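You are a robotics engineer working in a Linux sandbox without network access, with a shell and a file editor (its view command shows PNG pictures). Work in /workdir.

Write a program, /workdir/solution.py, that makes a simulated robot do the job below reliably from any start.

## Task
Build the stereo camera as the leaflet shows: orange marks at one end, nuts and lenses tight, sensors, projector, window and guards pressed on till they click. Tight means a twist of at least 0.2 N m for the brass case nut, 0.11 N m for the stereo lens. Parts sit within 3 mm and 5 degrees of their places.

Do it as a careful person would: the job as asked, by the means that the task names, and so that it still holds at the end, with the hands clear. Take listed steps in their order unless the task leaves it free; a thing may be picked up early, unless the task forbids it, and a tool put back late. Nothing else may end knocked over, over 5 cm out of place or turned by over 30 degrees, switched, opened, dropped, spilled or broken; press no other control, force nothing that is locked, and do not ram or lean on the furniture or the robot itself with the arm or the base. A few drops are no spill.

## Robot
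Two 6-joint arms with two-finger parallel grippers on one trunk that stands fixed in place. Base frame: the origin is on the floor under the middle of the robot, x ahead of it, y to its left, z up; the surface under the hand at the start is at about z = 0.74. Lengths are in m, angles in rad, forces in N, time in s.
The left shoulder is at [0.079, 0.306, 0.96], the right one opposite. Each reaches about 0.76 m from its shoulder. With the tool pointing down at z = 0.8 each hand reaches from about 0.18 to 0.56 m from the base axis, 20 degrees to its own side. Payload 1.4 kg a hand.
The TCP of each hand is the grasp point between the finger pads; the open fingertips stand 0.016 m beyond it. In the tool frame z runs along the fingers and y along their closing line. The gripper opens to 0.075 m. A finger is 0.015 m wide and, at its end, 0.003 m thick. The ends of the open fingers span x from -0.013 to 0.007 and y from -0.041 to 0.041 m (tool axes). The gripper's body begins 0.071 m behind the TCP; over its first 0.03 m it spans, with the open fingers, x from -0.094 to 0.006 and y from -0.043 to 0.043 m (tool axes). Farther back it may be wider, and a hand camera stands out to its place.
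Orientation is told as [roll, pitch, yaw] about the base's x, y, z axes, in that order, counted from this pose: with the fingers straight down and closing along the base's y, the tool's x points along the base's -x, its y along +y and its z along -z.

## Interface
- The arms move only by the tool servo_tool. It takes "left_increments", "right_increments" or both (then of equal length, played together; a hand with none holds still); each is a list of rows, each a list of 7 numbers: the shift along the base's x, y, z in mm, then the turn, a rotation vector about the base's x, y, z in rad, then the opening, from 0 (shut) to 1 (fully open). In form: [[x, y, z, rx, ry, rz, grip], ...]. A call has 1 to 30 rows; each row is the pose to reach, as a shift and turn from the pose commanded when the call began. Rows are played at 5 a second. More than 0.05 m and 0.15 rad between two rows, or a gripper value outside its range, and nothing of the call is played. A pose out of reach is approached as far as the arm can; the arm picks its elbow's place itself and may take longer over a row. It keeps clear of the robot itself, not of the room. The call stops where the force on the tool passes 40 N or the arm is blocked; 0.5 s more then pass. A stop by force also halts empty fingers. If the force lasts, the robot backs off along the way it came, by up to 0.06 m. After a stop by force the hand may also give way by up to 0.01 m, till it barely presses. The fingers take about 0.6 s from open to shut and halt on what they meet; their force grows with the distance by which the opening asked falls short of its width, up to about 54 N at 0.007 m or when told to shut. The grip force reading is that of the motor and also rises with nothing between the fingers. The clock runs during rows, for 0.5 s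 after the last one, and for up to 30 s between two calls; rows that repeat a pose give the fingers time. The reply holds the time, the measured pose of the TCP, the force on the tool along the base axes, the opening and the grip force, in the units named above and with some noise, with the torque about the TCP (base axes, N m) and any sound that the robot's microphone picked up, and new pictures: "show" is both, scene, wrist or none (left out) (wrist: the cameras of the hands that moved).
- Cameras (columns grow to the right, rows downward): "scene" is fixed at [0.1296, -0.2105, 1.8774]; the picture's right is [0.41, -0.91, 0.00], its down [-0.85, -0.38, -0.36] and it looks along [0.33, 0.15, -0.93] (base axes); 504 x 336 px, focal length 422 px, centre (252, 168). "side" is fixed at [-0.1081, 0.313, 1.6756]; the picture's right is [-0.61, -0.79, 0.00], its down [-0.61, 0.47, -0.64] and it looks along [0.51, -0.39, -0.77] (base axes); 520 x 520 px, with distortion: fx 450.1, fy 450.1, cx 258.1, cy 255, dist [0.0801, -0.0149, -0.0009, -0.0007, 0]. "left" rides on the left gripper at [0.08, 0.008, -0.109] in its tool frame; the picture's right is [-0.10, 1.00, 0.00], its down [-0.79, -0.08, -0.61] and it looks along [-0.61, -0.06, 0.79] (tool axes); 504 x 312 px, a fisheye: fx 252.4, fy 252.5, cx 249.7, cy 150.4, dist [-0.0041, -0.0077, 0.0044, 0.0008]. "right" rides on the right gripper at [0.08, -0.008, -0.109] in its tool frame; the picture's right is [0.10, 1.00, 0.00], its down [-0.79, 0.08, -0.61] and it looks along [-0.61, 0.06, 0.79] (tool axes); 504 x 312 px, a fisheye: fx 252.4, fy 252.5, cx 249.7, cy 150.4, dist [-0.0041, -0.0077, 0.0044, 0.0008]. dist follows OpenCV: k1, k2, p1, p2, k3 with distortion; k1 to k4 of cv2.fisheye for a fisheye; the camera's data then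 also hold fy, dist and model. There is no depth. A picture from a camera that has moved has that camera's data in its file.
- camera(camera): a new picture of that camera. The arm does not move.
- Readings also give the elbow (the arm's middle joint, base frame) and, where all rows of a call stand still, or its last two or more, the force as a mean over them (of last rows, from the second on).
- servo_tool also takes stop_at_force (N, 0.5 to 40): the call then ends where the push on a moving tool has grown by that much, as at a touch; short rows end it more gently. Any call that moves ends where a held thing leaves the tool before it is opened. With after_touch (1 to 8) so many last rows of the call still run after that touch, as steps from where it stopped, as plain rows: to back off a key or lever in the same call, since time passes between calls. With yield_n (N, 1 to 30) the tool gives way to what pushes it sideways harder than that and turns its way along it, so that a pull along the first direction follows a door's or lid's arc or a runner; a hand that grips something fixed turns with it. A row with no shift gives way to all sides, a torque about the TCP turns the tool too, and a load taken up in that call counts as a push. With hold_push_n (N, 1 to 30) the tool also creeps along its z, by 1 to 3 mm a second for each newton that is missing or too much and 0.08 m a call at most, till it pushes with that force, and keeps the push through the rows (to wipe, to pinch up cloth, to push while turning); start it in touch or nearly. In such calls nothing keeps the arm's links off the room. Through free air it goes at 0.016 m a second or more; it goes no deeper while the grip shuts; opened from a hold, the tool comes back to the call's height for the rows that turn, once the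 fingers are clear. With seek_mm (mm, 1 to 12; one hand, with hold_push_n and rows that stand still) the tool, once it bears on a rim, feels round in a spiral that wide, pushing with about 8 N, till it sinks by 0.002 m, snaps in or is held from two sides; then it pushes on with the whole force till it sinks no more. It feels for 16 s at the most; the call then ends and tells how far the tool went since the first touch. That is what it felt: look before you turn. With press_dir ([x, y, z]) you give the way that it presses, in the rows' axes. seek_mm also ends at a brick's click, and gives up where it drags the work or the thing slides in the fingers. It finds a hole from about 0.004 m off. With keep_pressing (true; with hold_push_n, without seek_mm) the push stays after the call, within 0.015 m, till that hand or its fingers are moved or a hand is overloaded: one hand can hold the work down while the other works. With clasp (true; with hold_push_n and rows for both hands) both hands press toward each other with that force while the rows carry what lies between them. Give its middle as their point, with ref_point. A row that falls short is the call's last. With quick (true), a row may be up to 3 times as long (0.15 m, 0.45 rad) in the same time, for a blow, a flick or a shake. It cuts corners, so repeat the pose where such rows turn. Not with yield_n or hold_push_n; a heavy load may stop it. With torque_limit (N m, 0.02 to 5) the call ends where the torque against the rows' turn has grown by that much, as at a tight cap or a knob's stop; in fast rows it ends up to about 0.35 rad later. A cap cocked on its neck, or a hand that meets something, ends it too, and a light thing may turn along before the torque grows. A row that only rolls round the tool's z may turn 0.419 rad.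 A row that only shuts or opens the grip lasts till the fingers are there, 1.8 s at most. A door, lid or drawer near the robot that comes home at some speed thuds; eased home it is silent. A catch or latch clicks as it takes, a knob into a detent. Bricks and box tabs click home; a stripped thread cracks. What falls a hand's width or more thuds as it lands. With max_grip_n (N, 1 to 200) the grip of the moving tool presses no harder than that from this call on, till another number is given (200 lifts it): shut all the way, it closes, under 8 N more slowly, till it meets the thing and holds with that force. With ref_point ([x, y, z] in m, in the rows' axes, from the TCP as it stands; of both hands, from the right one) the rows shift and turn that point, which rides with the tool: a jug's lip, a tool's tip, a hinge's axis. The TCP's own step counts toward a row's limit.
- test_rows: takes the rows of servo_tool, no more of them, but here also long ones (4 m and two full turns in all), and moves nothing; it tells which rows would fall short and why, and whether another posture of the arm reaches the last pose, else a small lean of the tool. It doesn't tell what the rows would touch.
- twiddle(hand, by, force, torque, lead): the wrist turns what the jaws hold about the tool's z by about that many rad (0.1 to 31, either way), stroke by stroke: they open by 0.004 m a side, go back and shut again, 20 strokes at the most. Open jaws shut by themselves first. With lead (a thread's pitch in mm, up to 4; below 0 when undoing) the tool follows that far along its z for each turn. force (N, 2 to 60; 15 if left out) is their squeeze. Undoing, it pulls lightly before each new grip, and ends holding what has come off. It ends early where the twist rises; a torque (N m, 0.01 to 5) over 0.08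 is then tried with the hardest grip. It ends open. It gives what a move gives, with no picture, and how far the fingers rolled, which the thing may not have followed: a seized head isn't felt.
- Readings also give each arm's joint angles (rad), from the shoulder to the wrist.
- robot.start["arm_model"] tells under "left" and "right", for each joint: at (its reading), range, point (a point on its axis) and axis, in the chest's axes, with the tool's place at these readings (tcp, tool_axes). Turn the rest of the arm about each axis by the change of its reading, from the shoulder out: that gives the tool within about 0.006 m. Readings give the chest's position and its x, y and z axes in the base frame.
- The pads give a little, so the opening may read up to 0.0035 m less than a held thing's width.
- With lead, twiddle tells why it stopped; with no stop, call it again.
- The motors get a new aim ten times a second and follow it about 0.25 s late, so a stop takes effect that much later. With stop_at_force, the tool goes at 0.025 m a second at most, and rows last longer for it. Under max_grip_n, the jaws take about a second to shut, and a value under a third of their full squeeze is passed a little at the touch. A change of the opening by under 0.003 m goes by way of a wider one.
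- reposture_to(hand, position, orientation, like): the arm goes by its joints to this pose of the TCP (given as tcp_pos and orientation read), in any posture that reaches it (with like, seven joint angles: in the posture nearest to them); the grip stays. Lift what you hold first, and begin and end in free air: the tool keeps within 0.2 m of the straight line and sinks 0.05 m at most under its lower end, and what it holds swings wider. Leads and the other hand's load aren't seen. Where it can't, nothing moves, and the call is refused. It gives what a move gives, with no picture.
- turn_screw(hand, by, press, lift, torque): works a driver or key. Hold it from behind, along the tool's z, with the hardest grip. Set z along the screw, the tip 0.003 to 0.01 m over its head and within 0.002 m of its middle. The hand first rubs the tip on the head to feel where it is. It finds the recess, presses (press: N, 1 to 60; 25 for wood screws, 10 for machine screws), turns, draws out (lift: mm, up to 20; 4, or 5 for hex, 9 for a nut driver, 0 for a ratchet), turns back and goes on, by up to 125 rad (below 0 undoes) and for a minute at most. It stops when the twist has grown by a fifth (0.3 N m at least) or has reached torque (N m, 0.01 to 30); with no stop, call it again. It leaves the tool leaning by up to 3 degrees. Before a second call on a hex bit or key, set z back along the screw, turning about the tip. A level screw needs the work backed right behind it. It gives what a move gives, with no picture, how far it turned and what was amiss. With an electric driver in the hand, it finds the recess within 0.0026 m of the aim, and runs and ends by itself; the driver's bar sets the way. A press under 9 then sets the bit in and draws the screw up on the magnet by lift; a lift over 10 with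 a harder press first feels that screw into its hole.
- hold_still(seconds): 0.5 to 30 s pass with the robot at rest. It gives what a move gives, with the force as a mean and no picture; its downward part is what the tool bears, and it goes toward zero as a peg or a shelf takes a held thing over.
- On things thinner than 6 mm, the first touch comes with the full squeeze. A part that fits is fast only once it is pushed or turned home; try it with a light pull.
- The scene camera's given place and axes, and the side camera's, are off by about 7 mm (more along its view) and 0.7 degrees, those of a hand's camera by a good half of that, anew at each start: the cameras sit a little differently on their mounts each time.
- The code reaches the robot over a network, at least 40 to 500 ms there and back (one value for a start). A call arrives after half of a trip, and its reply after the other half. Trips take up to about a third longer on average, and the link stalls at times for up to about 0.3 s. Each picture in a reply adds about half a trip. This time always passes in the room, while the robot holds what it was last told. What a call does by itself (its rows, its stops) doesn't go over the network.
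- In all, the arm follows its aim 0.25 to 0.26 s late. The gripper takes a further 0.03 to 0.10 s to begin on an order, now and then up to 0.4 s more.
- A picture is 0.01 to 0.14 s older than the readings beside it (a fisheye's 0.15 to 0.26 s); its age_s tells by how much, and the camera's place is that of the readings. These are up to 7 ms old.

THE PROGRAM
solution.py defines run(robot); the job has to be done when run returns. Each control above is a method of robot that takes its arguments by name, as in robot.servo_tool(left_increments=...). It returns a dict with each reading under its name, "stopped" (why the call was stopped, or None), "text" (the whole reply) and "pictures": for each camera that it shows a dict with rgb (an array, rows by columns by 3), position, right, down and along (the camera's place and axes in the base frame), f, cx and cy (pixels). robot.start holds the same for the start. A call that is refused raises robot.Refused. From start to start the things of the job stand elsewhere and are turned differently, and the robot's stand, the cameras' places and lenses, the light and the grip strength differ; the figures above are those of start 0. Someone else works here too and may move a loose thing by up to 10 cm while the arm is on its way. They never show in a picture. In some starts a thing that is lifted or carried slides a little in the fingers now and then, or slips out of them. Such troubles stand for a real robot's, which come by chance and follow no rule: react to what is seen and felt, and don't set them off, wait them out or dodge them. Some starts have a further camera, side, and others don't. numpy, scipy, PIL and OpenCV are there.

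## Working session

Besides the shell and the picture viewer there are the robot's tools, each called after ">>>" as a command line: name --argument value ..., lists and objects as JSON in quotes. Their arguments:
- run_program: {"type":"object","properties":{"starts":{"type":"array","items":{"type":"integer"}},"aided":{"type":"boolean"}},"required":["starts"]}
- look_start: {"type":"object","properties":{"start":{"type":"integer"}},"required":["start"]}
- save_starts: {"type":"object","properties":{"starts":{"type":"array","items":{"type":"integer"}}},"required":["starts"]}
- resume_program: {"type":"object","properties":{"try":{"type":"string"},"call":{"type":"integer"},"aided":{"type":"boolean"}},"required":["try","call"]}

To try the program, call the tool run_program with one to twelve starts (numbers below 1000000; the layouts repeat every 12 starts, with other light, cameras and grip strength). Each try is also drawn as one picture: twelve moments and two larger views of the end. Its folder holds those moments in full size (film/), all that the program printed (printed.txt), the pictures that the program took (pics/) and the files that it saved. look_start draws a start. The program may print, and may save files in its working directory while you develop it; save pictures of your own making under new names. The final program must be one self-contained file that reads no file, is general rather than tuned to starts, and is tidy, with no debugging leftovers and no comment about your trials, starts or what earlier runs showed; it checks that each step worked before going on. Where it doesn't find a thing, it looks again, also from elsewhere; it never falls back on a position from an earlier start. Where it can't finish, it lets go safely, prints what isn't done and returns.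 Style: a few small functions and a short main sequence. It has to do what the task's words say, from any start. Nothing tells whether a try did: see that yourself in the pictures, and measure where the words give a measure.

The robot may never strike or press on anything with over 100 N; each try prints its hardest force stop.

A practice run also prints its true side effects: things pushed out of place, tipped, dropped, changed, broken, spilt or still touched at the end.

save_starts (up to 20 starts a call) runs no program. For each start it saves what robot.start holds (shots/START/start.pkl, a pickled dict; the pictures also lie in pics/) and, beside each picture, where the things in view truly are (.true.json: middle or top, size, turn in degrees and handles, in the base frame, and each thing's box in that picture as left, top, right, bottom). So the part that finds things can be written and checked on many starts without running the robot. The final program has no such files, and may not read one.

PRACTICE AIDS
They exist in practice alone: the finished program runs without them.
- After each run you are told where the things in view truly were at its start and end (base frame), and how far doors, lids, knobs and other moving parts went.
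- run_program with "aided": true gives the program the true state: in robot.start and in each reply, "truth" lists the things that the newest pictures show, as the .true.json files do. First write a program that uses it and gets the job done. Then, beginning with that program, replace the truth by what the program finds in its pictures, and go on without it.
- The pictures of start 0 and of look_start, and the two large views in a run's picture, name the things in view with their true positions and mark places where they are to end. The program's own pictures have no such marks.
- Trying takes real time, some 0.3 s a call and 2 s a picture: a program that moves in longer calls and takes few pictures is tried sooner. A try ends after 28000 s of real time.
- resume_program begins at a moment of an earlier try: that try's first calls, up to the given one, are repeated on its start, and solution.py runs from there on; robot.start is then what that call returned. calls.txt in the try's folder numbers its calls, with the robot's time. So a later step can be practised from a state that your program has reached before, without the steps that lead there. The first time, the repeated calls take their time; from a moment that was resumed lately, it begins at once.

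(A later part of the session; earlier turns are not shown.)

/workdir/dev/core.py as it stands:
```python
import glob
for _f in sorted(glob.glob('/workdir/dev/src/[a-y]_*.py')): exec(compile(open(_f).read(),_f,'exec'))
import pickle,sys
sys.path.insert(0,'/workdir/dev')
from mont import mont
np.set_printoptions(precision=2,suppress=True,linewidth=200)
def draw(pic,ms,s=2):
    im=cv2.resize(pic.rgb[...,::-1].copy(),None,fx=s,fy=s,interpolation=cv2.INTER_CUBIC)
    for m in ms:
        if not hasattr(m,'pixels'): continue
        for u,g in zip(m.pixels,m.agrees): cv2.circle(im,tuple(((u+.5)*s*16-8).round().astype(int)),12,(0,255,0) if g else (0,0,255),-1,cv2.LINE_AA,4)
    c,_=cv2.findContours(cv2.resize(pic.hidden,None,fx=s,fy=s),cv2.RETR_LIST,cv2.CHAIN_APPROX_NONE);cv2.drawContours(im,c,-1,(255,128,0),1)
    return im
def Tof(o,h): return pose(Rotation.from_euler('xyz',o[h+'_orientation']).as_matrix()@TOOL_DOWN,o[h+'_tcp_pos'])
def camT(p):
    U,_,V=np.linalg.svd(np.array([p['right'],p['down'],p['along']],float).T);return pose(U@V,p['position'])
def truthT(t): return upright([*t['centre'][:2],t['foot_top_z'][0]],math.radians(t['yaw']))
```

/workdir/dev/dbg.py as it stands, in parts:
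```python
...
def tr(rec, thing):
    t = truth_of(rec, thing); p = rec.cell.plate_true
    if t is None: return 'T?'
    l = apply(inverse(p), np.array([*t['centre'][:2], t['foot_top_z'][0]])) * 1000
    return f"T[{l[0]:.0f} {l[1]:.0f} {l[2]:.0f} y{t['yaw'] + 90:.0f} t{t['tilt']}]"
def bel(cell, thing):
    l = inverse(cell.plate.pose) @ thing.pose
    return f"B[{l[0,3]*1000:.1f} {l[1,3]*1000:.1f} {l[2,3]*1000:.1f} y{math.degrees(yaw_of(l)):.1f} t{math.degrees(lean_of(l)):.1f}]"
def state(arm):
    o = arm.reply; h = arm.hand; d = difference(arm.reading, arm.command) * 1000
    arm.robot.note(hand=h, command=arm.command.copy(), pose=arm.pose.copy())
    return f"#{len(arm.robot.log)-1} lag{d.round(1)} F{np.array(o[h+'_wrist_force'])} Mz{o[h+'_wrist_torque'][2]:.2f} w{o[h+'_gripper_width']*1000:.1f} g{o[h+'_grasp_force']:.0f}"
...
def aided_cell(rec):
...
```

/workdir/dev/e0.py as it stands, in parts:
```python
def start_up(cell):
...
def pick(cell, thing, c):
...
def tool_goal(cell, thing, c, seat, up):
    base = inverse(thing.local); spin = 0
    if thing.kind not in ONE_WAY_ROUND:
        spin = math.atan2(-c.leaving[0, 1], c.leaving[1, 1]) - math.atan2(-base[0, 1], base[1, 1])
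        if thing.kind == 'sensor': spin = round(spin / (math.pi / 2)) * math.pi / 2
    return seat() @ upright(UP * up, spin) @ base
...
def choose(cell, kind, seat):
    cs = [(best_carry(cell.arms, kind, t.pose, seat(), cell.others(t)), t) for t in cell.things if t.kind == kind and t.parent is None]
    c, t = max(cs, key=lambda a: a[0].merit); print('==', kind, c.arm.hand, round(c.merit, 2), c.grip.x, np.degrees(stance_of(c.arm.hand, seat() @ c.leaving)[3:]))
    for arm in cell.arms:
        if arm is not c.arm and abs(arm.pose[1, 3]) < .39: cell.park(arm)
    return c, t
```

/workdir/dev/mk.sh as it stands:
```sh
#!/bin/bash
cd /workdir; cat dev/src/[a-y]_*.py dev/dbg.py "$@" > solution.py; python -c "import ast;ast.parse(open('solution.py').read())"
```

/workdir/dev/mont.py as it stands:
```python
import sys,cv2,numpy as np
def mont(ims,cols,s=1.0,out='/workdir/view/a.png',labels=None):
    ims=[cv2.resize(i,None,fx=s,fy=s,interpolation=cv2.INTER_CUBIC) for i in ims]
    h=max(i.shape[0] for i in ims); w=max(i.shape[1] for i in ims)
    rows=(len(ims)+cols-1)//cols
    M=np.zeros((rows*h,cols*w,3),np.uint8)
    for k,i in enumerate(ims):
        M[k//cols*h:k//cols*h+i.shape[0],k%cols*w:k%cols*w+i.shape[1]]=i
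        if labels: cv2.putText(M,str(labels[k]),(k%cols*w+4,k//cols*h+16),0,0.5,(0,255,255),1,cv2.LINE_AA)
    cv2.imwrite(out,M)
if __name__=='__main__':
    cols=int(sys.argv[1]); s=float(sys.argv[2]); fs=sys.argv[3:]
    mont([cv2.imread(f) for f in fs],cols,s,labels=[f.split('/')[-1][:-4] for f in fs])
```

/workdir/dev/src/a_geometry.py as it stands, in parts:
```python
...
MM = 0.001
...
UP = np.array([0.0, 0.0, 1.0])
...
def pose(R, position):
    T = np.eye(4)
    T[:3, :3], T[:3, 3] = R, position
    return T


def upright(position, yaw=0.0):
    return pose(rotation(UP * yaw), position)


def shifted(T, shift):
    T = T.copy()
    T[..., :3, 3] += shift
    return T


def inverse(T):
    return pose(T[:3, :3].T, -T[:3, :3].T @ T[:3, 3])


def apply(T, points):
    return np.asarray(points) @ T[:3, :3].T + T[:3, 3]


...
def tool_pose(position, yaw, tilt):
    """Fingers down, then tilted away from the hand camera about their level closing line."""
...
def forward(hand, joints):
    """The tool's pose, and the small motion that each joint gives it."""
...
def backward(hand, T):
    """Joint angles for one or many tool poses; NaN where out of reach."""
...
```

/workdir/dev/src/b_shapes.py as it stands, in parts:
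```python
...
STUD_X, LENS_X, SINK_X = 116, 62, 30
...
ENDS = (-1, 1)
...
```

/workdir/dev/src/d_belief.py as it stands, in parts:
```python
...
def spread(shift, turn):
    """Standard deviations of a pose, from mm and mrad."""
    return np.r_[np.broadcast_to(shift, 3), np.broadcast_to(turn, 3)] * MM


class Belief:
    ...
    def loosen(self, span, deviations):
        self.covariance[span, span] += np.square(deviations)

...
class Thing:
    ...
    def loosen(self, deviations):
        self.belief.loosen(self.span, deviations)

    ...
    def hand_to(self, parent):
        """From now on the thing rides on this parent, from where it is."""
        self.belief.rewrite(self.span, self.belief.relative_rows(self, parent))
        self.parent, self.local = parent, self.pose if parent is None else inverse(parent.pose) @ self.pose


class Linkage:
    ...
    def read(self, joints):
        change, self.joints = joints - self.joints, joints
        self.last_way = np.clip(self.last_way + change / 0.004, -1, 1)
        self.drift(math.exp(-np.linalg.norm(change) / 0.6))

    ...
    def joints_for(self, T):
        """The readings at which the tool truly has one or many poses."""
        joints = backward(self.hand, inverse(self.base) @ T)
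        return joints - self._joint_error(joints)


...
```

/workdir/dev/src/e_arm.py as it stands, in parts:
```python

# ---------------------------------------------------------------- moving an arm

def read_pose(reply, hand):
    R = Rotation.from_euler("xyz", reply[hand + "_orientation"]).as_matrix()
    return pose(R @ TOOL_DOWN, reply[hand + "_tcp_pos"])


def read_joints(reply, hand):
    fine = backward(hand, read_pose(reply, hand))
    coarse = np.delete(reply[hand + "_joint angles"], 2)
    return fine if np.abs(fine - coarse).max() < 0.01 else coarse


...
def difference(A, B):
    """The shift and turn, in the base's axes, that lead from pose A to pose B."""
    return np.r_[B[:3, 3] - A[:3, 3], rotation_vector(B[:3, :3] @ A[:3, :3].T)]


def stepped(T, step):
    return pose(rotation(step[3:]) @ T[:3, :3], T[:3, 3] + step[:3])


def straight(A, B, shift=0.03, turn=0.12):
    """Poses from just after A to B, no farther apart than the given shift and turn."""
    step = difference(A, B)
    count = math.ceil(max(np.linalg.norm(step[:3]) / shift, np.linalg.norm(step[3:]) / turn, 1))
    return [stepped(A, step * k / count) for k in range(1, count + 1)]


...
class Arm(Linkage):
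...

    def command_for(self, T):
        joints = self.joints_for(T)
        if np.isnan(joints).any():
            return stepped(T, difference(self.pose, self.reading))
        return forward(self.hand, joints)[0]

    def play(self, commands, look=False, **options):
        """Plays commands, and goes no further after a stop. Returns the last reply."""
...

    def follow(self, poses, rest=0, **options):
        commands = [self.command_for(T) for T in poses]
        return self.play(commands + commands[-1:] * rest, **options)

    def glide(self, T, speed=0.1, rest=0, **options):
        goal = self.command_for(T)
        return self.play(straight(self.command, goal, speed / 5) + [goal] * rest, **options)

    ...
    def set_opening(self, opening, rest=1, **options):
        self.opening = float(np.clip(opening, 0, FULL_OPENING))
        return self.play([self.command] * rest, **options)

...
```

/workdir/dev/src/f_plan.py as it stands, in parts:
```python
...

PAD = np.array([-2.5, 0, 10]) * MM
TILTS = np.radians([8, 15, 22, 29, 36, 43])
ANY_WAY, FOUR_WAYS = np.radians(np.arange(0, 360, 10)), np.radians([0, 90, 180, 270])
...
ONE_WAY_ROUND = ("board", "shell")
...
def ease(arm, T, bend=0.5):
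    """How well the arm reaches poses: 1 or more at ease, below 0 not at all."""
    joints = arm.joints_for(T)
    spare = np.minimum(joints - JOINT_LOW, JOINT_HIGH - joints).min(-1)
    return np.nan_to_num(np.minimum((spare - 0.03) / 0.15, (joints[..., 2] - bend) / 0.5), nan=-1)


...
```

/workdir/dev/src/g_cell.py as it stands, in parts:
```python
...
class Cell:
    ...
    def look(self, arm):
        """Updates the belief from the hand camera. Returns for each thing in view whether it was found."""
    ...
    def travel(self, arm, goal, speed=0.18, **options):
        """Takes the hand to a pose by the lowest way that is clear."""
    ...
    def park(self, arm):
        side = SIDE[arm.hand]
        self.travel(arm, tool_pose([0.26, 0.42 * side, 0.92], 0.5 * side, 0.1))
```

```bash
cd /workdir; head -58 runs/009_start1/printed.txt | cut -c1-210
```

```text
['plate', 'shell', 'board', 'guard', 'guard', 'lens', 'lens', 'projector', 'sensor', 'sensor', 'window', 'nut', 'nut', 'spacer', 'spacer']
cal True
cal True
left {'plate': np.True_}
left {'plate': np.True_, 'board': np.True_}
right {'plate': np.True_}
right {'plate': np.True_}
== board left 0.87 -0.03 [-0. 29.]
 hover True B[-256.6 114.8 0.0 y0.3 t0.0] T[-256 114 0 y0 t0]
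 near True B[-256.6 114.8 0.0 y0.3 t0.0] #10 lag[-3.9 -0.2 -2.2  0.7  6.  -4. ] F[-4.9 -1.3  0.9] Mz0.02 w31.3 g0
 at True [-0.1 -1.3 -0.8 -2.5 -1.9  2.1] #12 lag[-1.8 -0.2 -2.9 -4.9  2.   1.8] F[-3.8 -0.9  0.4] Mz0.01 w31.3 g0
 shut #13 lag[-2.1  0.  -3.1 -4.9  2.   1.8] F[-3.4  0.1  0.5] Mz0.00 w14.9 g52
 lifted True in hand [ 0.4 -0.3 -0.8  0.3 -0.9  3.5] B[-256.5 109.9 37.4 y0.4 t1.6] T[-257 110 35 y0 t1] #14 lag[  3.    0.6   8.4   3.3 -22.4   1. ] F[-0.7  0.3 -1.9] Mz0.00 w14.9 g52
 over True B[-4.8 -1.2 65.5 y0.0 t1.4] T[-5 -1 64 y0 t1] #15 lag[  1.1  -2.3   4.8  -6.3 -15.8   1.3] F[ 2.4 -0.5 -0.8] Mz-0.01 w14.9 g52
 align True B[-1.2 -1.3 65.0 y-0.1 t0.6] T[-1 -1 64 y0 t0] #16 lag[  2.5  -3.3   5.3 -13.8 -21.7   3.4] F[ 2.3 -0.6 -1. ] Mz-0.02 w14.9 g52
 align True B[0.7 1.7 64.3 y0.1 t0.5] T[0 1 63 y0 t1] #17 lag[  1.   -2.8   4.   -8.4 -13.8   2.1] F[ 3.  -1.9 -0.6] Mz0.00 w14.9 g52
 push B[0.8 1.8 63.1 y0.3 t0.6]-> True B[0.9 1.7 63.1 y0.3 t0.6] T[0 1 62 y0 t1] #18 lag[  1.1  -2.6   3.2  -9.5 -10.9  -0.4] F[ 2.5 -1.4 -0.5] Mz-0.01 w14.9 g52
 push B[0.3 -0.0 60.3 y0.2 t0.6]-> True B[0.4 -0.0 60.4 y0.2 t0.6] T[0 0 59 y0 t1] #19 lag[  2.8  -3.1   4.   -9.4 -11.9   1.6] F[ 2.1 -0.7 -0.3] Mz-0.04 w14.9 g52
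 push B[0.6 -0.0 59.0 y0.2 t0.7]-> True B[0.6 0.0 59.1 y0.2 t0.7] T[0 0 57 y0 t1] #20 lag[  2.9  -2.9   3.4  -7.8 -10.7   0.6] F[ 0.9 -0.7  0. ] Mz-0.01 w14.9 g52
 push B[0.8 1.0 59.4 y0.2 t0.9]-> True B[0.8 1.0 59.4 y0.2 t0.9] T[1 0 57 y0 t2] #21 lag[ 1.9 -3.   1.1 -6.4 -6.6 -0.3] F[-0.3  0.4  0.7] Mz0.01 w14.9 g52
 push B[0.9 1.0 58.0 y0.2 t1.0]-> True B[1.0 1.0 58.2 y0.2 t1.0] T[1 0 56 y0 t2] #22 lag[ 1.9 -2.9  0.5 -6.5 -5.6 -0.3] F[ 0.2 -0.2 -0.2] Mz-0.03 w14.9 g52
 push B[1.1 1.0 55.9 y0.2 t0.9]-> True B[1.0 1.0 55.9 y0.2 t0.9] T[1 0 54 y0 t2] #23 lag[ 2.  -2.7  0.9 -6.4 -6.6 -0.3] F[-0.3  0.3 -0.3] Mz0.02 w14.9 g52
 push B[0.8 0.4 21.6 y0.1 t0.1]   surprise board 27 [-0.2 -0.4 -0.1 10.9  0.2 -1.7]
-> True B[0.5 0.1 21.5 y0.1 t0.7] T[0 0 21 y0 t1] #25 lag[ 1.7 -2.2 -1.3 -5.  -5.3 -1.8] F[ 0.1  0.5 -0.3] Mz0.00 w14.9 g52
 push B[0.5 -0.1 18.5 y0.1 t0.6]-> True B[0.5 -0.2 18.5 y0.1 t0.6] T[0 0 18 y0 t1] #26 lag[ 2.  -1.9 -0.4 -6.6 -6.4 -1.8] F[-0.3  0.8 -0.6] Mz0.01 w14.9 g52
 push B[0.4 0.1 17.3 y0.1 t0.8]-> True B[0.5 0.1 17.3 y0.1 t0.7] T[0 0 17 y0 t1] #27 lag[ 1.7 -2.4 -1.1 -5.1 -3.3 -2.8] F[0.2 0.2 1.2] Mz0.03 w14.9 g52
 push B[0.5 0.2 17.1 y0.1 t0.7]-> True B[0.5 0.2 17.2 y0.1 t0.7] T[0 0 17 y0 t1] #28 lag[ 1.6 -2.5 -2.9 -5.1 -3.3 -2.8] F[-0.8  0.1  2.5] Mz0.02 w14.9 g52
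 push B[0.6 0.3 16.9 y0.2 t0.7]-> True B[0.7 0.4 17.0 y0.2 t0.7] T[0 0 17 y0 t1] #29 lag[ 1.5 -2.3 -4.6 -5.1 -3.3 -2.8] F[-3.1  1.7  2.8] Mz0.01 w14.9 g52
 push B[0.7 0.5 17.1 y0.2 t0.7]-> True B[0.7 0.5 17.1 y0.2 t0.7] T[0 0 17 y0 t1] #30 lag[ 1.3 -2.3 -6.6 -5.1 -3.3 -2.8] F[-3.2  1.5  2.5] Mz0.00 w14.9 g52
 relaxed #31 lag[-0.1 -0.5 -0.8 -1.7 -0.1 -1. ] F[ 0.9 -0.2  0.4] Mz0.02 w14.9 g52
 left True B[0.3 -0.0 17.3 y0.1 t0.5] T[0 0 17 y0 t0]
== sensor left 0.86 0.0 [ 0.1 21.6]
 hover True B[-148.7 -121.6 -0.0 y-52.8 t0.0] T[-149 -122 0 y-53 t0]
 near True B[-148.3 -121.4 -0.0 y-52.8 t0.0] #35 lag[-0.6 -0.7 -1.6 -5.2  4.3  1.7] F[ 0.2 -0.5  1.1] Mz-0.03 w44.1 g0
 at True [ 1.  -0.6  0.3 -2.3 -5.9 -3. ] #37 lag[ 0.6 -0.7 -0.5 -7.   3.3 -1.4] F[-1.6  0.8  0. ] Mz-0.04 w44.1 g0
 shut #38 lag[-0.9 -0.5 -0.7 -5.5  4.6 -3.4] F[1.2 0.5 0.7] Mz0.00 w26.9 g52
 lifted True in hand [ 0.   1.6 -0.   3.7  4.  -6.8] B[-147.7 -123.5 40.3 y-52.7 t0.7] T[-148 -124 40 y-52 t0] #39 lag[ 2.7  0.   4.3  0.3 -9.8  0.6] F[ 0.4 -0.2 -1.9] Mz-0.02 w26.9 g51
 over True B[-62.3 0.5 36.9 y-0.3 t0.5] T[-62 1 36 y0 t0] #40 lag[ 0.2 -0.7  0.1  4.1  4.   5.9] F[-2.4  1.   0.3] Mz-0.05 w26.9 g52
 align True B[-62.0 -1.1 31.9 y0.3 t0.8] T[-62 -1 31 y1 t1] #41 lag[ 1.2 -0.9 -1.1  4.6 -1.6  4. ] F[-1.2  1.2  0.1] Mz-0.01 w26.9 g52
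 align True B[-60.1 1.3 27.6 y0.2 t0.3] T[-60 1 27 y0 t0] #42 lag[ 0.1  0.3 -1.2  4.3  1.4  2. ] F[0.6 0.4 0.6] Mz-0.01 w26.9 g52
 push B[-60.2 1.0 26.7 y0.2 t0.3]-> True B[-60.1 1.2 26.7 y0.2 t0.3] T[-60 1 27 y0 t0] #43 lag[ 0.3  0.2 -2.3  4.3  1.4  2. ] F[0.4 0.5 0.2] Mz-0.04 w26.9 g52
 push B[-60.0 1.4 25.5 y0.2 t0.3]-> True B[-59.9 1.5 25.4 y0.2 t0.3] T[-60 1 25 y0 t0] #44 lag[-0.   0.2 -3.1  4.3  1.4  2. ] F[-0.7  0.7  0.4] Mz0.00 w26.9 g51
 push B[-59.8 1.6 24.5 y0.3 t0.3]-> True B[-59.8 1.7 24.5 y0.3 t0.4] T[-60 1 24 y0 t0] #45 lag[-0.   0.4 -4.2  4.3  1.4  2. ] F[-0.5  0.6  2. ] Mz-0.02 w26.9 g52
 push B[-59.6 2.0 24.2 y0.3 t0.3]-> True B[-59.6 2.1 24.2 y0.3 t0.3] T[-60 1 24 y0 t0] #46 lag[-0.2  0.6 -6.   4.2  2.4  2. ] F[1.1 0.3 3.2] Mz-0.03 w26.9 g52
 push B[-59.4 2.8 23.9 y0.3 t0.3]-> True B[-59.4 2.8 24.0 y0.3 t0.3] T[-59 2 24 y0 t0] #47 lag[-0.9  0.8 -7.7  4.   4.4  2. ] F[0.4 0.  3.7] Mz-0.02 w26.9 g52
 push B[-59.2 3.3 23.8 y0.2 t0.3]-> True B[-59.2 3.4 23.9 y0.3 t0.3] T[-59 2 24 y0 t0] #48 lag[-1.3  1.  -9.6  5.7  6.5  2.8] F[-1.1  0.1  4.5] Mz-0.01 w26.9 g52
 push B[-58.9 3.4 23.7 y0.3 t0.3]-> True B[-59.0 3.5 23.8 y0.3 t0.3] T[-59 2 24 y0 t0] #49 lag[ -1.3   1.3 -11.4   5.7   6.5   2.8] F[-1.6  0.9  4.4] Mz0.00 w26.9 g52
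 push B[-58.8 3.2 23.5 y0.3 t0.3]-> True B[-58.9 3.4 23.6 y0.3 t0.3] T[-59 2 24 y0 t0] #50 lag[ -1.    1.5 -13.1   5.7   6.5   2.8] F[-2.3  0.8  5.5] Mz0.01 w26.9 g52
 push B[-58.9 3.6 23.5 y0.3 t0.4]-> True B[-58.9 3.7 23.6 y0.3 t0.4] T[-59 2 24 y0 t0] #51 lag[ -1.2   1.2 -15.    5.5   8.5   2.8] F[-0.4 -0.2  6.3] Mz0.06 w26.9 g52
 push B[-59.0 4.0 23.6 y0.4 t0.4]-> True B[-58.9 3.9 23.6 y0.3 t0.4] T[-59 3 24 y0 t1] #52 lag[ -1.5   1.  -16.9   5.4   9.5   0.8] F[-1.1 -0.2  6.9] Mz0.00 w26.9 g52
 push B[-59.1 4.1 23.5 y0.3 t0.4]-> True B[-58.9 4.0 23.6 y0.2 t0.4] T[-59 3 24 y0 t1] #53 lag[ -1.9   0.4 -18.8   6.3   9.6   1.2] F[ 1.4 -1.4  9. ] Mz0.01 w26.9 g53
 push B[-58.8 4.1 23.4 y0.2 t0.4]-> True B[-58.8 4.1 23.4 y0.2 t0.3] T[-59 3 24 y0 t1] #54 lag[ -1.9   0.6 -20.6   6.3   9.6   1.2] F[-2.   0.4  9.1] Mz0.04 w27.0 g52
 relaxed #55 lag[ 0.1 -0.1 -2.1 -0.  -0.   0. ] F[ 0.9 -0.5  1.6] Mz0.01 w27.0 g52
   surprise nut 63 [-4.5 -1.3  0.  -0.2 -0.3  0. ]
 left True B[-61.5 0.4 20.9 y-0.9 t0.8] T[-61 0 20 y-2 t0]
== projector left 0.86 0.0 [-69.9  14.7]
 hover True B[-388.8 -10.3 -0.0 y23.0 t0.0] T[-387 -10 0 y23 t0]
 near True B[-388.9 -10.2 -0.0 y23.0 t0.0] #59 lag[ 1.2  0.9 -0.2 -2.8 -6.2 -1.9] F[-2.2 -1.5  0.6] Mz0.02 w44.7 g0
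```

```bash
cd /workdir; cat > dev/t12.py <<'E'
exec(open('/workdir/dev/core.py').read())
np.set_printoptions(precision=1)
L=pickle.load(open(f'runs/{sys.argv[1]}/log.pkl','rb'));prev=None;E=[];TQ=[]
for i,(n,k,o,x) in enumerate(L):
    if 'left_tcp_pos' not in o: continue
    if 'command' in x:
        h=x['hand'];q=read_joints(o,h);qc=backward(h,x['command']);T,M=forward(h,q)
        F=np.array(o[h+'_wrist_force']);tau=M.T@np.r_[F,np.array(o[h+'_wrist_torque'])+np.cross(T[:3,3],F)]
        dq=q-read_joints(prev,h);E.append(q-qc);TQ.append(tau)
        if i<int(sys.argv[2]): print(i,'moved',np.clip(dq*1000,-99,99).round(0),'cmd-q',((qc-q)*1000).round(0),'tau',tau.round(2)*10)
    prev=o
E=np.array(E);TQ=np.array(TQ);print('K',[np.polyfit(E[:,j],TQ[:,j],1).round(2) for j in range(6)],[np.corrcoef(E[:,j],TQ[:,j])[0,1].round(2) for j in range(6)])
E
python dev/t12.py 009_start1 56
```

```text
10 moved [ -5.  38.   6. -47.  -5. -11.] cmd-q [ -1. -11.  27. -11.  -1.  -5.] tau [ 4.   3.5 11.9 10.7 -1.1  0.5]
12 moved [ -4.  15. -13.  -2.  -2.  -1.] cmd-q [ -1.  -2.  14. -10.  -4.   3.] tau [ 2.4  5.  10.6  8.4 -0.9  0.5]
13 moved [ 0.  1. -3.  2.  0.  0.] cmd-q [ -2.  -2.  17. -12.  -4.   2.] tau [-3.   3.2  8.4  6.9  1.2 -0.4]
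14 moved [  1. -46. -69.  99.  -0.   0.] cmd-q [ -0. -19.  11. -14.   1.   1.] tau [-2.2 10.8  7.3  2.3  0.9 -0.3]
15 moved [ 99. -99.  99. -99.  99.  99.] cmd-q [  4. -12.   6. -10.   3.   4.] tau [-2.2  1.2 -5.  -4.5  0.6  0.1]
16 moved [  9.  -8.  20. -28.   7.   4.] cmd-q [  3. -13.   8. -19.   0.   8.] tau [-1.5  2.1 -4.4 -4.3  0.   0.2]
17 moved [ -1.  -1.  13. -30.  -4.   5.] cmd-q [  4.  -9.   5. -10.   2.   7.] tau [ 2.9 -1.1 -9.4 -7.  -1.   0.7]
18 moved [ 2.  1.  5. -7.  4.  2.] cmd-q [ 3. -7.  3. -9. -2.  4.] tau [ 1.6 -0.7 -7.4 -5.5 -0.6  0.4]
19 moved [  0.  -1.  14. -12.  -1.  -1.] cmd-q [ 3. -3. -8. -3. -1.  5.] tau [-0.5 -1.5 -6.5 -4.8  0.   0. ]
20 moved [ 0.  1.  4. -7. -0.  2.] cmd-q [ 2. -1. -9. -3. -1.  4.] tau [ 1.5 -1.5 -3.8 -2.5 -0.6  0.2]
21 moved [-1. -0.  1. -5.  1. -0.] cmd-q [ 3.  3. -7. -4. -1.  4.] tau [-1.3 -2.6 -0.5  0.6  0.7 -0.2]
22 moved [ 0.  2.  3. -6.  1.  0.] cmd-q [ 3.  4. -7. -4. -2.  4.] tau [ 0.8  1.2  0.4  0.2 -0.4 -0.3]
23 moved [ 0.  5.  2. -6. -0.  1.] cmd-q [ 2.  3. -6. -5. -2.  3.] tau [-1.   2.6  2.9  1.8  0.7 -0.3]
25 moved [-0.  6. -1. -2. -2. -1.] cmd-q [  2.   7.  -4. -10.  -2.   1.] tau [-2.5  2.1  1.7  0.9  1.4 -0.6]
26 moved [ 1.  7.  1. -6.  1.  1.] cmd-q [  1.   4.  -3. -10.  -3.   1.] tau [-3.2  4.4  4.5  2.4  1.5 -0.6]
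27 moved [ -1.   1.   6. -10.  -0.  -0.] cmd-q [ 2.  7. -7. -5. -3.  1.] tau [-1.6 -4.7 -2.7 -0.   1.4 -0.4]
28 moved [-0.  1. -0. -1. -0. -0.] cmd-q [  2.  11.  -5. -11.  -3.   1.] tau [ 0.9 -9.  -3.   1.2  0.6 -0.4]
29 moved [ 0.  1. -1. -0.  0.  0.] cmd-q [  2.  14.  -3. -16.  -3.   1.] tau [-1.8 -6.7  5.2  6.3  1.5 -1. ]
30 moved [-0.  1. -1.  0. -0. -0.] cmd-q [  2.  18.  -0. -22.  -3.   1.] tau [-0.6 -5.   6.3  6.8  0.8 -1. ]
31 moved [-0. -1. -1.  4.  2. -0.] cmd-q [ 0.  1.  1. -4. -2.  0.] tau [-1.  -3.8 -4.8 -2.7  0.   0.5]
35 moved [ -0.  46.  39. -88.  -8.   2.] cmd-q [-0.  5.  1. -3. -5.  3.] tau [ 1.9 -3.5 -3.1 -0.6 -0.3 -0.3]
37 moved [ 3. 18. -2. -7.  1.  3.] cmd-q [-2.  5. -6.  3. -8. -1.] tau [-1.2  3.4  7.4  4.1  0.8 -0.1]
38 moved [-1.  3. -5.  0. -1.  2.] cmd-q [-2.  3. -1.  2. -7. -3.] tau [-2.5 -4.5 -6.3 -3.   1.2 -0.6]
39 moved [  1. -99. -42.  99.  -1.   1.] cmd-q [-0. -9. -7.  7.  2. -0.] tau [ 0.6  5.2  2.5 -0.5 -0.  -0.3]
40 moved [ 99.  99. -99.  99.  99.  99.] cmd-q [  3.   5. -12.  12.   6.   7.] tau [-0.2  2.7  8.1  5.9 -0.4 -0.7]
41 moved [ 5. 12. -3.  1.  9. 11.] cmd-q [ 3.  7. -9.  2.  7.  5.] tau [-3.4  2.5  5.6  4.1  1.  -0.6]
42 moved [  2.  10.   3. -21.   3.   1.] cmd-q [ 1.  4. -3.  2.  4.  1.] tau [-2.7 -3.3 -3.  -1.1  0.7 -0.1]
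43 moved [-0.  1.  2. -3. -0. -0.] cmd-q [ 1.  7. -3. -1.  4.  1.] tau [-2.6 -1.2 -1.2 -0.5  0.6 -0.5]
44 moved [-0.  3. -1. -3. -0. -0.] cmd-q [ 1.  8. -1. -4.  4.  1.] tau [-2.1 -0.5  1.9  1.7  0.3 -0.1]
45 moved [ 0.  2.  0. -2.  0.  0.] cmd-q [ 1.  9.  1. -7.  4.  1.] tau [-1.7 -7.3 -2.3  1.4  0.8 -0.6]
46 moved [ 0.  1. -0. -1.  1.  0.] cmd-q [  0.  13.   3. -12.   4.   1.] tau [ -2.9 -15.3 -11.   -2.8   1.   -0.4]
47 moved [ 0.  2. -1. -2.  1. -0.] cmd-q [ -0.  15.   6. -15.   3.   1.] tau [ -0.5 -16.2  -9.9  -1.2  -0.1  -0.2]
48 moved [-0. -0.  1. -4. -1. -1.] cmd-q [  0.  19.   7. -17.   4.   2.] tau [  1.5 -18.2  -7.7   1.1  -0.5  -0.2]
49 moved [ 1.  1. -0. -0.  0.  1.] cmd-q [ -0.  22.   9. -23.   4.   1.] tau [ -1.5 -16.   -4.4   3.3   0.7  -0.6]
50 moved [ 1. -0.  2. -1.  0.  1.] cmd-q [ -1.  26.   9. -27.   4.   0.] tau [  0.  -20.   -5.1   4.2  -0.   -0.3]
51 moved [-0. -1.  2. -4.  1. -1.] cmd-q [ -1.  31.   8. -29.   3.   1.] tau [  1.  -27.2 -14.7  -1.1   0.3   0.4]
52 moved [-0.  0.  0. -1.  1.  1.] cmd-q [ -0.  35.  10. -33.   2.  -0.] tau [  2.7 -28.8 -14.    0.1  -0.5  -0.1]
53 moved [-2.  0. -0. -1. -2. -2.] cmd-q [  2.  38.  11. -38.   4.   2.] tau [  4.  -43.  -29.3  -7.1  -0.7   0.5]
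54 moved [ 0.  1. -0. -0.  0.  0.] cmd-q [  1.  42.  13. -43.   3.   1.] tau [  1.1 -37.1 -16.2   1.7   0.1  -0. ]
55 moved [-0. -4. -1.  6. -0. -0.] cmd-q [ 0.  4.  1. -6.  0.  0.] tau [ 0.7 -8.5 -7.4 -2.6 -0.2  0.3]
K [array([19.8, -0. ]), array([80.8, -0.1]), array([ 4.8, -0.5]), array([-5., -0.]), array([3., 0.]), array([-3., -0.])] [np.float64(0.12), np.float64(0.91), np.float64(0.04), np.float64(-0.12), np.float64(0.14), np.float64(-0.16)]
```

```bash
cd /workdir; cat > dev/e2.py <<'E'
def experiment(rec):
    cell = aided_cell(rec); rng = np.random.default_rng(0)
    for arm in cell.arms: cell.park(arm)
    D = np.array([3, -8, 8, 8, 5, 5]) * MM
    for arm, p, yaw, tilt in ((cell.arms[0], [.52, .05, .86], -.4, .5), (cell.arms[1], [.42, -.15, .84], .3, .35)):
        T = tool_pose(p, yaw, tilt); cell.travel(arm, T, rest=2); q0 = backward(arm.hand, T)
        modes = {'plain': [0, 0, 0], 'fast': [3, -2.6, 2.2, -1.8, 1.4, -1, .6, 0, 0], 'fast4': [4, -3.5, 3, -2.5, 2, -1.5, 1, -.5, 0, 0],
                 'slow': [2, 2, -1.6, -1.6, 1.3, 1.3, -1, -1, .7, .7, -.4, -.4, 0, 0], 'short': [1.5, 1.5, -1, -1, 0, 0], 'oneway': [-4, -4, -2, 0, 0, 0]}
        for name, seq in modes.items():
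            E = []; Q = []
            for k in range(10):
                G = shifted(T, rng.normal(0, .003, 3)); q = backward(arm.hand, G)
                arm.play([forward(arm.hand, q + a * D)[0] for a in seq]); state(arm)
                E.append(difference(arm.reading, G) * 1000); Q.append((q - arm.joints) * 1000)
            print(arm.hand, name, 'mean', np.mean(E, 0), 'std', np.std(E, 0).round(2), '\n      q mean', np.mean(Q, 0), 'std', np.std(Q, 0))
        cell.park(arm)
E
dev/mk.sh dev/e0.py dev/e2.py
```

```text
(no output)
```

>>> run_program --starts '[1,6]' --aided true

```text
start 1: the program ran to its end; ended at 295 s after 126 calls; force stops 0; side effects: none; picture: runs/010_start1/film.png
truly, at the start (base frame, m): main circuit board middle [0.639, 0.336, 0.749], turned -90.0 degrees; white spacer middle [0.412, 0.359, 0.75], turned -33.0 degrees; white spacer middle [0.566, 0.374, 0.75], turned 35.0 degrees; camera shell middle [0.665, -0.266, 0.759], turned 174.0 degrees; image sensor middle [0.403, 0.229, 0.748], turned -143.0 degrees; image sensor middle [0.409, 0.42, 0.748], turned -122.0 degrees; pattern projector middle [0.515, 0.467, 0.75], turned -67.0 degrees; projector window middle [0.377, -0.128, 0.748], turned -16.0 degrees; brass case nut middle [0.458, 0.337, 0.747], turned -83.0 degrees; stereo lens middle [0.389, -0.204, 0.76], turned 120.0 degrees; lens guard middle [0.513, -0.18, 0.764], turned 81.0 degrees; brass case nut middle [0.342, 0.459, 0.747], turned -96.0 degrees; stereo lens middle [0.352, -0.378, 0.76], turned 114.0 degrees; lens guard middle [0.465, -0.35, 0.764], turned -87.0 degrees; camera back plate middle [0.525, 0.08, 0.773], turned -90.0 degrees
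truly, at the end (base frame, m): main circuit board middle [0.639, 0.336, 0.749], turned -90.0 degrees; white spacer middle [0.412, 0.359, 0.75], turned -33.0 degrees; white spacer middle [0.566, 0.374, 0.75], turned 35.0 degrees; camera shell middle [0.665, -0.266, 0.759], turned 174.0 degrees; image sensor middle [0.403, 0.229, 0.748], turned -143.0 degrees; image sensor middle [0.409, 0.42, 0.748], turned -122.0 degrees; pattern projector middle [0.515, 0.467, 0.75], turned -67.0 degrees; projector window middle [0.377, -0.128, 0.748], turned -16.0 degrees; brass case nut middle [0.458, 0.337, 0.747], turned -83.0 degrees; stereo lens middle [0.389, -0.204, 0.76], turned 120.0 degrees; lens guard middle [0.513, -0.18, 0.764], turned 81.0 degrees; brass case nut middle [0.342, 0.459, 0.747], turned -96.0 degrees; stereo lens middle [0.352, -0.378, 0.76], turned 114.0 degrees; lens guard middle [0.465, -0.35, 0.764], turned -87.0 degrees
['plate', 'shell', 'board', 'guard', 'guard', 'lens', 'lens', 'projector', 'sensor', 'sensor', 'window', 'nut', 'nut', 'spacer', 'spacer']
left plain mean [ 1.2 -0.1 -0.5 -1.4 -0.5 -3.8] std [1.  1.2 2.8 3.2 6.5 3. ] 
      q mean [-1.6  4.  -4.7 -0.7 -3.4 -4.3] std [2.4 7.5 7.5 5.4 1.9 3.9]
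left fast mean [ 1.  -0.2  0.7 -1.8 -4.2  0.3] std [1.1 0.6 1.2 1.4 1.8 2.1] 
      q mean [-0.4 -0.9  0.2 -3.9  0.4 -0.3] std [1.5 3.9 6.8 3.7 0.8 3.5]
left fast4 mean [ 0.2 -0.1  0.7 -0.5 -3.4  1.4] std [0.8 0.7 1.7 1.6 2.9 1. ] 
      q mean [ 0.6 -2.8  2.8 -3.2  2.   1.1] std [1.  2.9 6.3 4.7 1.4 1.3]
left slow mean [ 0.  -0.1  0.7 -1.3 -2.9 -0. ] std [0.9 0.7 1.4 2.8 3.6 1.7] 
      q mean [ 0.3 -3.3  3.8 -3.7  0.3  0.1] std [1.3 3.  4.1 2.7 1.5 2. ]
left short mean [-0.1  0.3 -0.  -0.3  0.2  2.1] std [0.9 0.6 1.4 2.3 2.5 1.9] 
      q mean [-0.3 -0.8  1.5 -0.6  0.5  1.7] std [2.1 3.1 2.9 3.2 1.9 1.4]
left oneway mean [-0.5 -1.3  4.9 -3.8 -8.3  0.6] std [1.  0.6 0.8 1.6 2.7 2. ] 
      q mean [  3.1 -12.6   5.   -1.3   2.3   2.9] std [1.  3.7 5.4 3.  2.2 2.3]
right plain mean [ 0.4  0.  -0.1  0.7  1.  -1.7] std [0.8 1.1 1.5 1.4 4.2 1.8] 
      q mean [-0.8  2.2 -2.8  1.3 -0.6  1.1] std [2.5 5.6 4.3 3.5 2.2 3.5]
right fast mean [ 0.6  0.5  0.7  1.1 -2.2 -1.7] std [0.9 0.6 0.8 1.1 1.1 1.9] 
      q mean [ 0.7 -0.6 -1.7 -0.   0.7  2.2] std [2.  2.1 5.  3.7 1.1 1.7]
right fast4 mean [ 0.1  0.1  0.4 -0.4 -0.  -1.3] std [0.9 0.8 0.6 1.3 1.8 1.4] 
      q mean [ 0.4 -0.  -1.6  1.8  0.9  1.5] std [1.9 2.8 4.5 2.5 1.6 1. ]
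right slow mean [ 0.2  0.1  0.2 -0.3  0.7 -0.7] std [0.6 0.6 0.8 1.7 1.7 1.8] 
      q mean [ 0.1  0.8 -2.4  2.5  0.3  0.8] std [1.7 2.4 3.2 2.4 2.1 2.4]
right short mean [-0.9 -0.4  0.8 -2.   1.5 -2.4] std [0.9 0.5 0.8 1.3 3.4 1.8] 
      q mean [ 0.7 -3.   0.5  4.7  2.3  2.5] std [1.8 1.9 1.8 3.  2.2 2.2]
right oneway mean [-0.9  0.2  2.5 -0.6 -2.9 -2.8] std [0.6 0.8 0.4 1.1 2.2 1.9] 
      q mean [ 2.3 -8.8  2.5  4.   3.3  4.3] std [2.3 2.7 4.5 3.9 2.1 3. ]

start 6: the program ran to its end; ended at 280 s after 126 calls; force stops 0; side effects: none; picture: runs/010_start6/film.png
truly, at the start (base frame, m): main circuit board middle [0.609, 0.273, 0.749], turned -91.0 degrees; white spacer middle [0.433, 0.07, 0.75], turned -177.0 degrees; white spacer middle [0.461, 0.233, 0.75], turned 150.0 degrees; camera shell middle [0.57, -0.307, 0.759], turned 89.0 degrees; image sensor middle [0.457, 0.184, 0.748], turned -108.0 degrees; image sensor middle [0.476, 0.388, 0.748], turned -155.0 degrees; pattern projector middle [0.51, 0.457, 0.75], turned 84.0 degrees; projector window middle [0.373, -0.139, 0.748], turned -110.0 degrees; brass case nut middle [0.468, 0.121, 0.747], turned 92.0 degrees; stereo lens middle [0.394, -0.383, 0.76], turned 174.0 degrees; lens guard middle [0.423, -0.288, 0.764], turned -117.0 degrees; brass case nut middle [0.326, 0.282, 0.747], turned -26.0 degrees; stereo lens middle [0.339, -0.366, 0.76], turned 137.0 degrees; lens guard middle [0.467, -0.39, 0.764], turned -82.0 degrees; camera back plate middle [0.525, -0.02, 0.773], turned -90.0 degrees
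truly, at the end (base frame, m): main circuit board middle [0.609, 0.273, 0.749], turned -91.0 degrees; white spacer middle [0.433, 0.07, 0.75], turned -177.0 degrees; white spacer middle [0.461, 0.233, 0.75], turned 150.0 degrees; camera shell middle [0.57, -0.307, 0.759], turned 89.0 degrees; image sensor middle [0.457, 0.184, 0.748], turned -108.0 degrees; image sensor middle [0.476, 0.388, 0.748], turned -155.0 degrees; pattern projector middle [0.51, 0.457, 0.75], turned 84.0 degrees; projector window middle [0.373, -0.139, 0.748], turned -110.0 degrees; brass case nut middle [0.468, 0.121, 0.747], turned 92.0 degrees; stereo lens middle [0.394, -0.383, 0.76], turned 174.0 degrees; lens guard middle [0.423, -0.288, 0.764], turned -117.0 degrees; brass case nut middle [0.326, 0.282, 0.747], turned -26.0 degrees; stereo lens middle [0.339, -0.366, 0.76], turned 137.0 degrees; lens guard middle [0.467, -0.39, 0.764], turned -82.0 degrees
['plate', 'shell', 'board', 'guard', 'guard', 'lens', 'lens', 'projector', 'sensor', 'sensor', 'window', 'nut', 'nut', 'spacer', 'spacer']
left plain mean [ 0.1 -0.9 -0.3 -0.  -0.3 -3.3] std [0.9 1.5 3.  3.3 7.  2.1] 
      q mean [ 1.4  2.1 -2.1 -0.3 -0.8 -1.7] std [3.1 8.8 7.8 5.4 2.4 2.3]
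left fast mean [ 1.5 -0.1  1.5 -0.7 -4.5 -0.6] std [0.7 0.8 0.8 1.3 1.2 2.3] 
      q mean [-0.8  0.6 -5.6  0.7  0.7 -2. ] std [1.1 3.4 6.5 3.6 1.7 2. ]
left fast4 mean [ 0.5  0.   0.1 -0.4 -2.7  0.6] std [0.7 0.7 1.3 1.6 2.1 1.5] 
      q mean [-0.1 -0.6  1.5 -3.4  1.1 -0.1] std [1.1 2.8 3.8 2.  0.9 1.9]
left slow mean [-0.1  0.3 -0.2  0.3  0.1 -0.1] std [0.6 0.7 0.8 1.5 2.1 1.3] 
      q mean [-0.3 -0.4  1.5 -0.9  0.  -0.4] std [1.5 2.9 4.4 4.  1.8 1.9]
left short mean [ 0.1 -0.4  0.9 -0.5 -1.2 -0.2] std [0.8 0.9 1.6 2.7 2.9 2.1] 
      q mean [ 0.5 -0.9 -1.7  1.3  0.3  0.2] std [1.8 2.9 5.2 4.5 2.1 1.9]
left oneway mean [-0.2 -0.6  4.4 -1.5 -5.5  1.4] std [1.  0.8 1.1 3.  2.7 2. ] 
      q mean [ 1.9 -8.8 -0.8  4.2  2.8  2.3] std [1.7 3.6 7.1 3.8 3.6 1.4]
right plain mean [-0.6  0.1  0.5  0.7  2.5  0.4] std [0.8 0.9 1.5 1.3 3.  2. ] 
      q mean [ 0.1 -1.1 -0.9  4.1 -1.6  0.2] std [2.9 4.7 3.8 2.9 2.5 3.6]
right fast mean [ 0.4  0.4  1.1  1.5 -1.3 -2.1] std [0.6 0.5 0.5 1.3 1.8 1.8] 
      q mean [ 0.2 -1.5 -2.3  2.1 -0.   2.5] std [1.7 2.2 2.7 2.2 2.1 2.4]
right fast4 mean [-0.   0.1  0.4  0.5  0.5 -2.2] std [0.8 0.7 0.7 1.2 2.2 2.3] 
      q mean [ 0.1 -0.4 -1.1  1.8  0.1  2.4] std [2.1 3.  6.6 5.5 2.2 2.6]
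right slow mean [ 0.   0.3  0.7  0.7 -0.1 -0.4] std [0.8 0.5 1.1 1.5 2.6 1.6] 
      q mean [ 0.5 -1.1 -1.4  2.2 -0.3  1. ] std [1.3 3.1 3.6 2.1 2.  2.1]
right short mean [-0.8  0.2  0.5 -0.5  0.6 -1.2] std [0.9 0.8 1.  2.4 2.3 2.4] 
      q mean [ 1.3 -2.5  1.3  2.   1.1  2.3] std [3.2 2.6 4.1 3.9 3.3 4.2]
right oneway mean [-0.8  0.7  2.  -0.2 -1.3 -2.3] std [0.8 0.6 0.7 1.  1.5 2.1] 
      q mean [ 2.8 -6.1  0.1  5.   2.4  4.6] std [1.4 2.9 4.4 3.7 1.5 2.7]
```

```bash
cd /workdir; python - <<'E'
import re
s=open('dev/src/e_arm.py').read()
s=s.replace('''    def command_for(self, T):
        joints = self.joints_for(T)
        if np.isnan(joints).any():
            return stepped(T, difference(self.pose, self.reading))
        return forward(self.hand, joints)[0]
''','''    def command_for(self, T, push=0.0, torque=0.0):
        """The command that holds the tool at T while its pads push down and twist about the vertical."""
        joints = self.joints_for(T)
        if np.isnan(joints).any():
            return stepped(T, difference(self.pose, self.reading))
        load = np.r_[-push * UP, np.cross(apply(T, PAD), -push * UP) + torque * UP]
        return forward(self.hand, joints + load @ forward(self.hand, joints)[1] / STIFFNESS)[0]
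''')
s=s.replace('''    def follow(self, poses, rest=0, **options):
        commands = [self.command_for(T) for T in poses]''','''    def follow(self, poses, rest=0, push=0.0, **options):
        commands = [self.command_for(T, push) for T in poses]''')
s=s.replace('''    def glide(self, T, speed=0.1, rest=0, **options):
        goal = self.command_for(T)''','''    def glide(self, T, speed=0.1, rest=0, push=0.0, **options):
        goal = self.command_for(T, push)''')
s=s.replace('''# ---------------------------------------------------------------- moving an arm
''','''# ---------------------------------------------------------------- moving an arm

STIFFNESS = np.array([80, 80, 80, 10, 10, 10])  # of the joints, N m per rad
PAD = np.array([-2.5, 0, 10]) * MM  # where the pads bear, in the tool frame

''')
open('dev/src/e_arm.py','w').write(s)
s=open('dev/src/f_plan.py').read().replace("PAD = np.array([-2.5, 0, 10]) * MM\n","");open('dev/src/f_plan.py','w').write(s)
E
cat > dev/e3.py <<'E'
def miss_of(arm, thing, T):
    ends = np.array([[e * STUD_X * MM * (thing.kind in ONE_WAY_ROUND), 0, 0] for e in ENDS])
    return (apply(T @ thing.local, ends) - apply(thing.pose, ends))
def enter(cell, thing, c, seat, entry, gap=.003):
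    arm = c.arm; rec = cell.robot; goal = lambda u: tool_goal(cell, thing, c, seat, u)
    height = lambda: (inverse(seat()) @ thing.pose)[2, 3]
    cell.travel(arm, goal(max(entry + .012, .03)), rest=3, look=True); f = cell.look(arm); print(' over', f.get(thing), bel(cell, thing), tr(rec, thing))
    for attempt in range(6):
        arm.glide(goal(entry + gap), rest=3, look=True); cell.look(arm); ms = []
        for k in range(10):
            m = miss_of(arm, thing, goal(entry + gap)); ms.append(round(np.linalg.norm(m[:, :2], axis=1).max() * 1000, 1))
            if ms[-1] < (.5 if thing.kind not in ONE_WAY_ROUND else .7): break
            d = difference(arm.pose, goal(entry + gap)) * [.7, .7, .3, .3, .3, .6]
            if thing.kind not in ONE_WAY_ROUND: d[:2] = .7 * m[0, :2]
            arm.play([stepped(arm.command, d)] * 2)
        h0 = height(); low = arm.command[2, 3] - arm.reading[2, 3] + entry - h0
        arm.play(straight(arm.command, shifted(arm.command, UP * (entry - h0 - .007 - (arm.command[2, 3] - arm.reading[2, 3]))), .002) + [], )
        arm.play([arm.command] * 2, look=True); f = cell.look(arm)
        print(' peck', ms, round((h0 - entry) * 1000, 1), '->', round((height() - entry) * 1000, 1), f.get(thing), bel(cell, thing), tr(rec, thing), state(arm))
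        if height() < entry - min(.002, entry * .4): break
    return goal, height
def press(cell, thing, arm, goal, height, forces):
    for F in forces:
        arm.glide(goal(max(height(), 0)), speed=.04, push=F, rest=3, look=True); b = bel(cell, thing); f = cell.look(arm); print(' press', F, b, f.get(thing), bel(cell, thing), tr(cell.robot, thing), state(arm))
        if 'click' in arm.reply['text']: break
    arm.glide(goal(max(height(), 0)), speed=.06, push=2, rest=1)
def let_go(cell, thing, c, parent):
    arm = c.arm
    arm.glide(arm.pose, rest=1)
    arm.set_opening(c.grip.width + 4 * MM, 2); thing.hand_to(parent); arm.held = None; thing.loosen(spread(1, 15))
    arm.glide(shifted(arm.pose, UP * .045), rest=3, look=True); f = cell.look(arm); print(' left', f.get(thing), bel(cell, thing), tr(cell.robot, thing))
def do(cell, kind, parent, x, z, entry, forces, keep=False):
    seat = lambda: parent.pose @ upright([x * MM, 0, z * MM])
    c, t = choose(cell, kind, seat); pick(cell, t, c)
    goal, height = enter(cell, t, c, seat, entry * MM)
    if entry > 12 and height() < entry * MM - .001: c.arm.glide(goal(.002), speed=.03)
    press(cell, t, c.arm, goal, height, forces)
    if not keep: let_go(cell, t, c, parent)
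    return t, c, seat
def turned(T, centre, angle): return upright(centre, angle) @ upright(-centre) @ T
def screw(cell, t, c, seat, strokes, limit):
    arm = c.arm; rec = cell.robot; centre = seat()[:3, 3]
    angles = np.radians(np.arange(-80, 81, 5)); T0 = arm.pose
    good = ease(arm, np.array([turned(T0, centre, a) for a in angles])) > .3; lo, hi = angles[good].min(), angles[good].max(); print(' range', np.degrees([lo, hi]))
    a = 0; total = 0
    for s in range(strokes):
        while a > lo + .01:
            b = max(lo, a - .7); z = arm.pose[2, 3] - T0[2, 3]
            arm.follow([shifted(turned(T0, centre, x), UP * z) for x in np.linspace(a, b, 8)[1:]], push=4, rest=3, look=True); total += a - b; a = b
            f = cell.look(arm); lag = difference(arm.reading, arm.command)[5]
            print(' turn', round(np.degrees(total)), f.get(t), bel(cell, t), tr(rec, t), state(arm))
            if lag < -limit: print(' stalled'); return
        arm.glide(arm.pose, rest=1); arm.set_opening(c.grip.width + 7 * MM, 2); t.hand_to(cell.plate); t.loosen(spread(.5, 10)); z = arm.pose[2, 3] - T0[2, 3]
        arm.follow([shifted(turned(T0, centre, x), UP * z) for x in np.linspace(lo, hi, 22)[1:]], rest=3, look=True); a = hi; f = cell.look(arm)
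        print(' back', f.get(t), bel(cell, t), tr(rec, t)); arm.set_opening(0, 2); t.hand_to(arm); t.loosen(spread(1, 10))
def experiment(rec):
    cell = aided_cell(rec); start_up(cell); P = cell.plate; F = [4, 8, 12, 16, 20, 25, 30]
    board = do(cell, 'board', P, 0, 17.3, 42.7, [3])[0]
    for x in (-62, 62): do(cell, 'sensor', board, x, 2, 5.3, F)
    do(cell, 'projector', board, 0, 2, 5.3, F)
    for x in (-116, 116): do(cell, 'spacer', P, x, 19.3, 40.7, [3])
    shell = do(cell, 'shell', P, 0, 14.3, 45.7, [3, 6])[0]
    t, c, seat = do(cell, 'nut', P, -116, 44.8, 15.2, [3], keep=True)
    screw(cell, t, c, seat, 16, .06); let_go(cell, t, c, P)
E
dev/mk.sh dev/e0.py dev/e3.py
```

```text
(no output)
```

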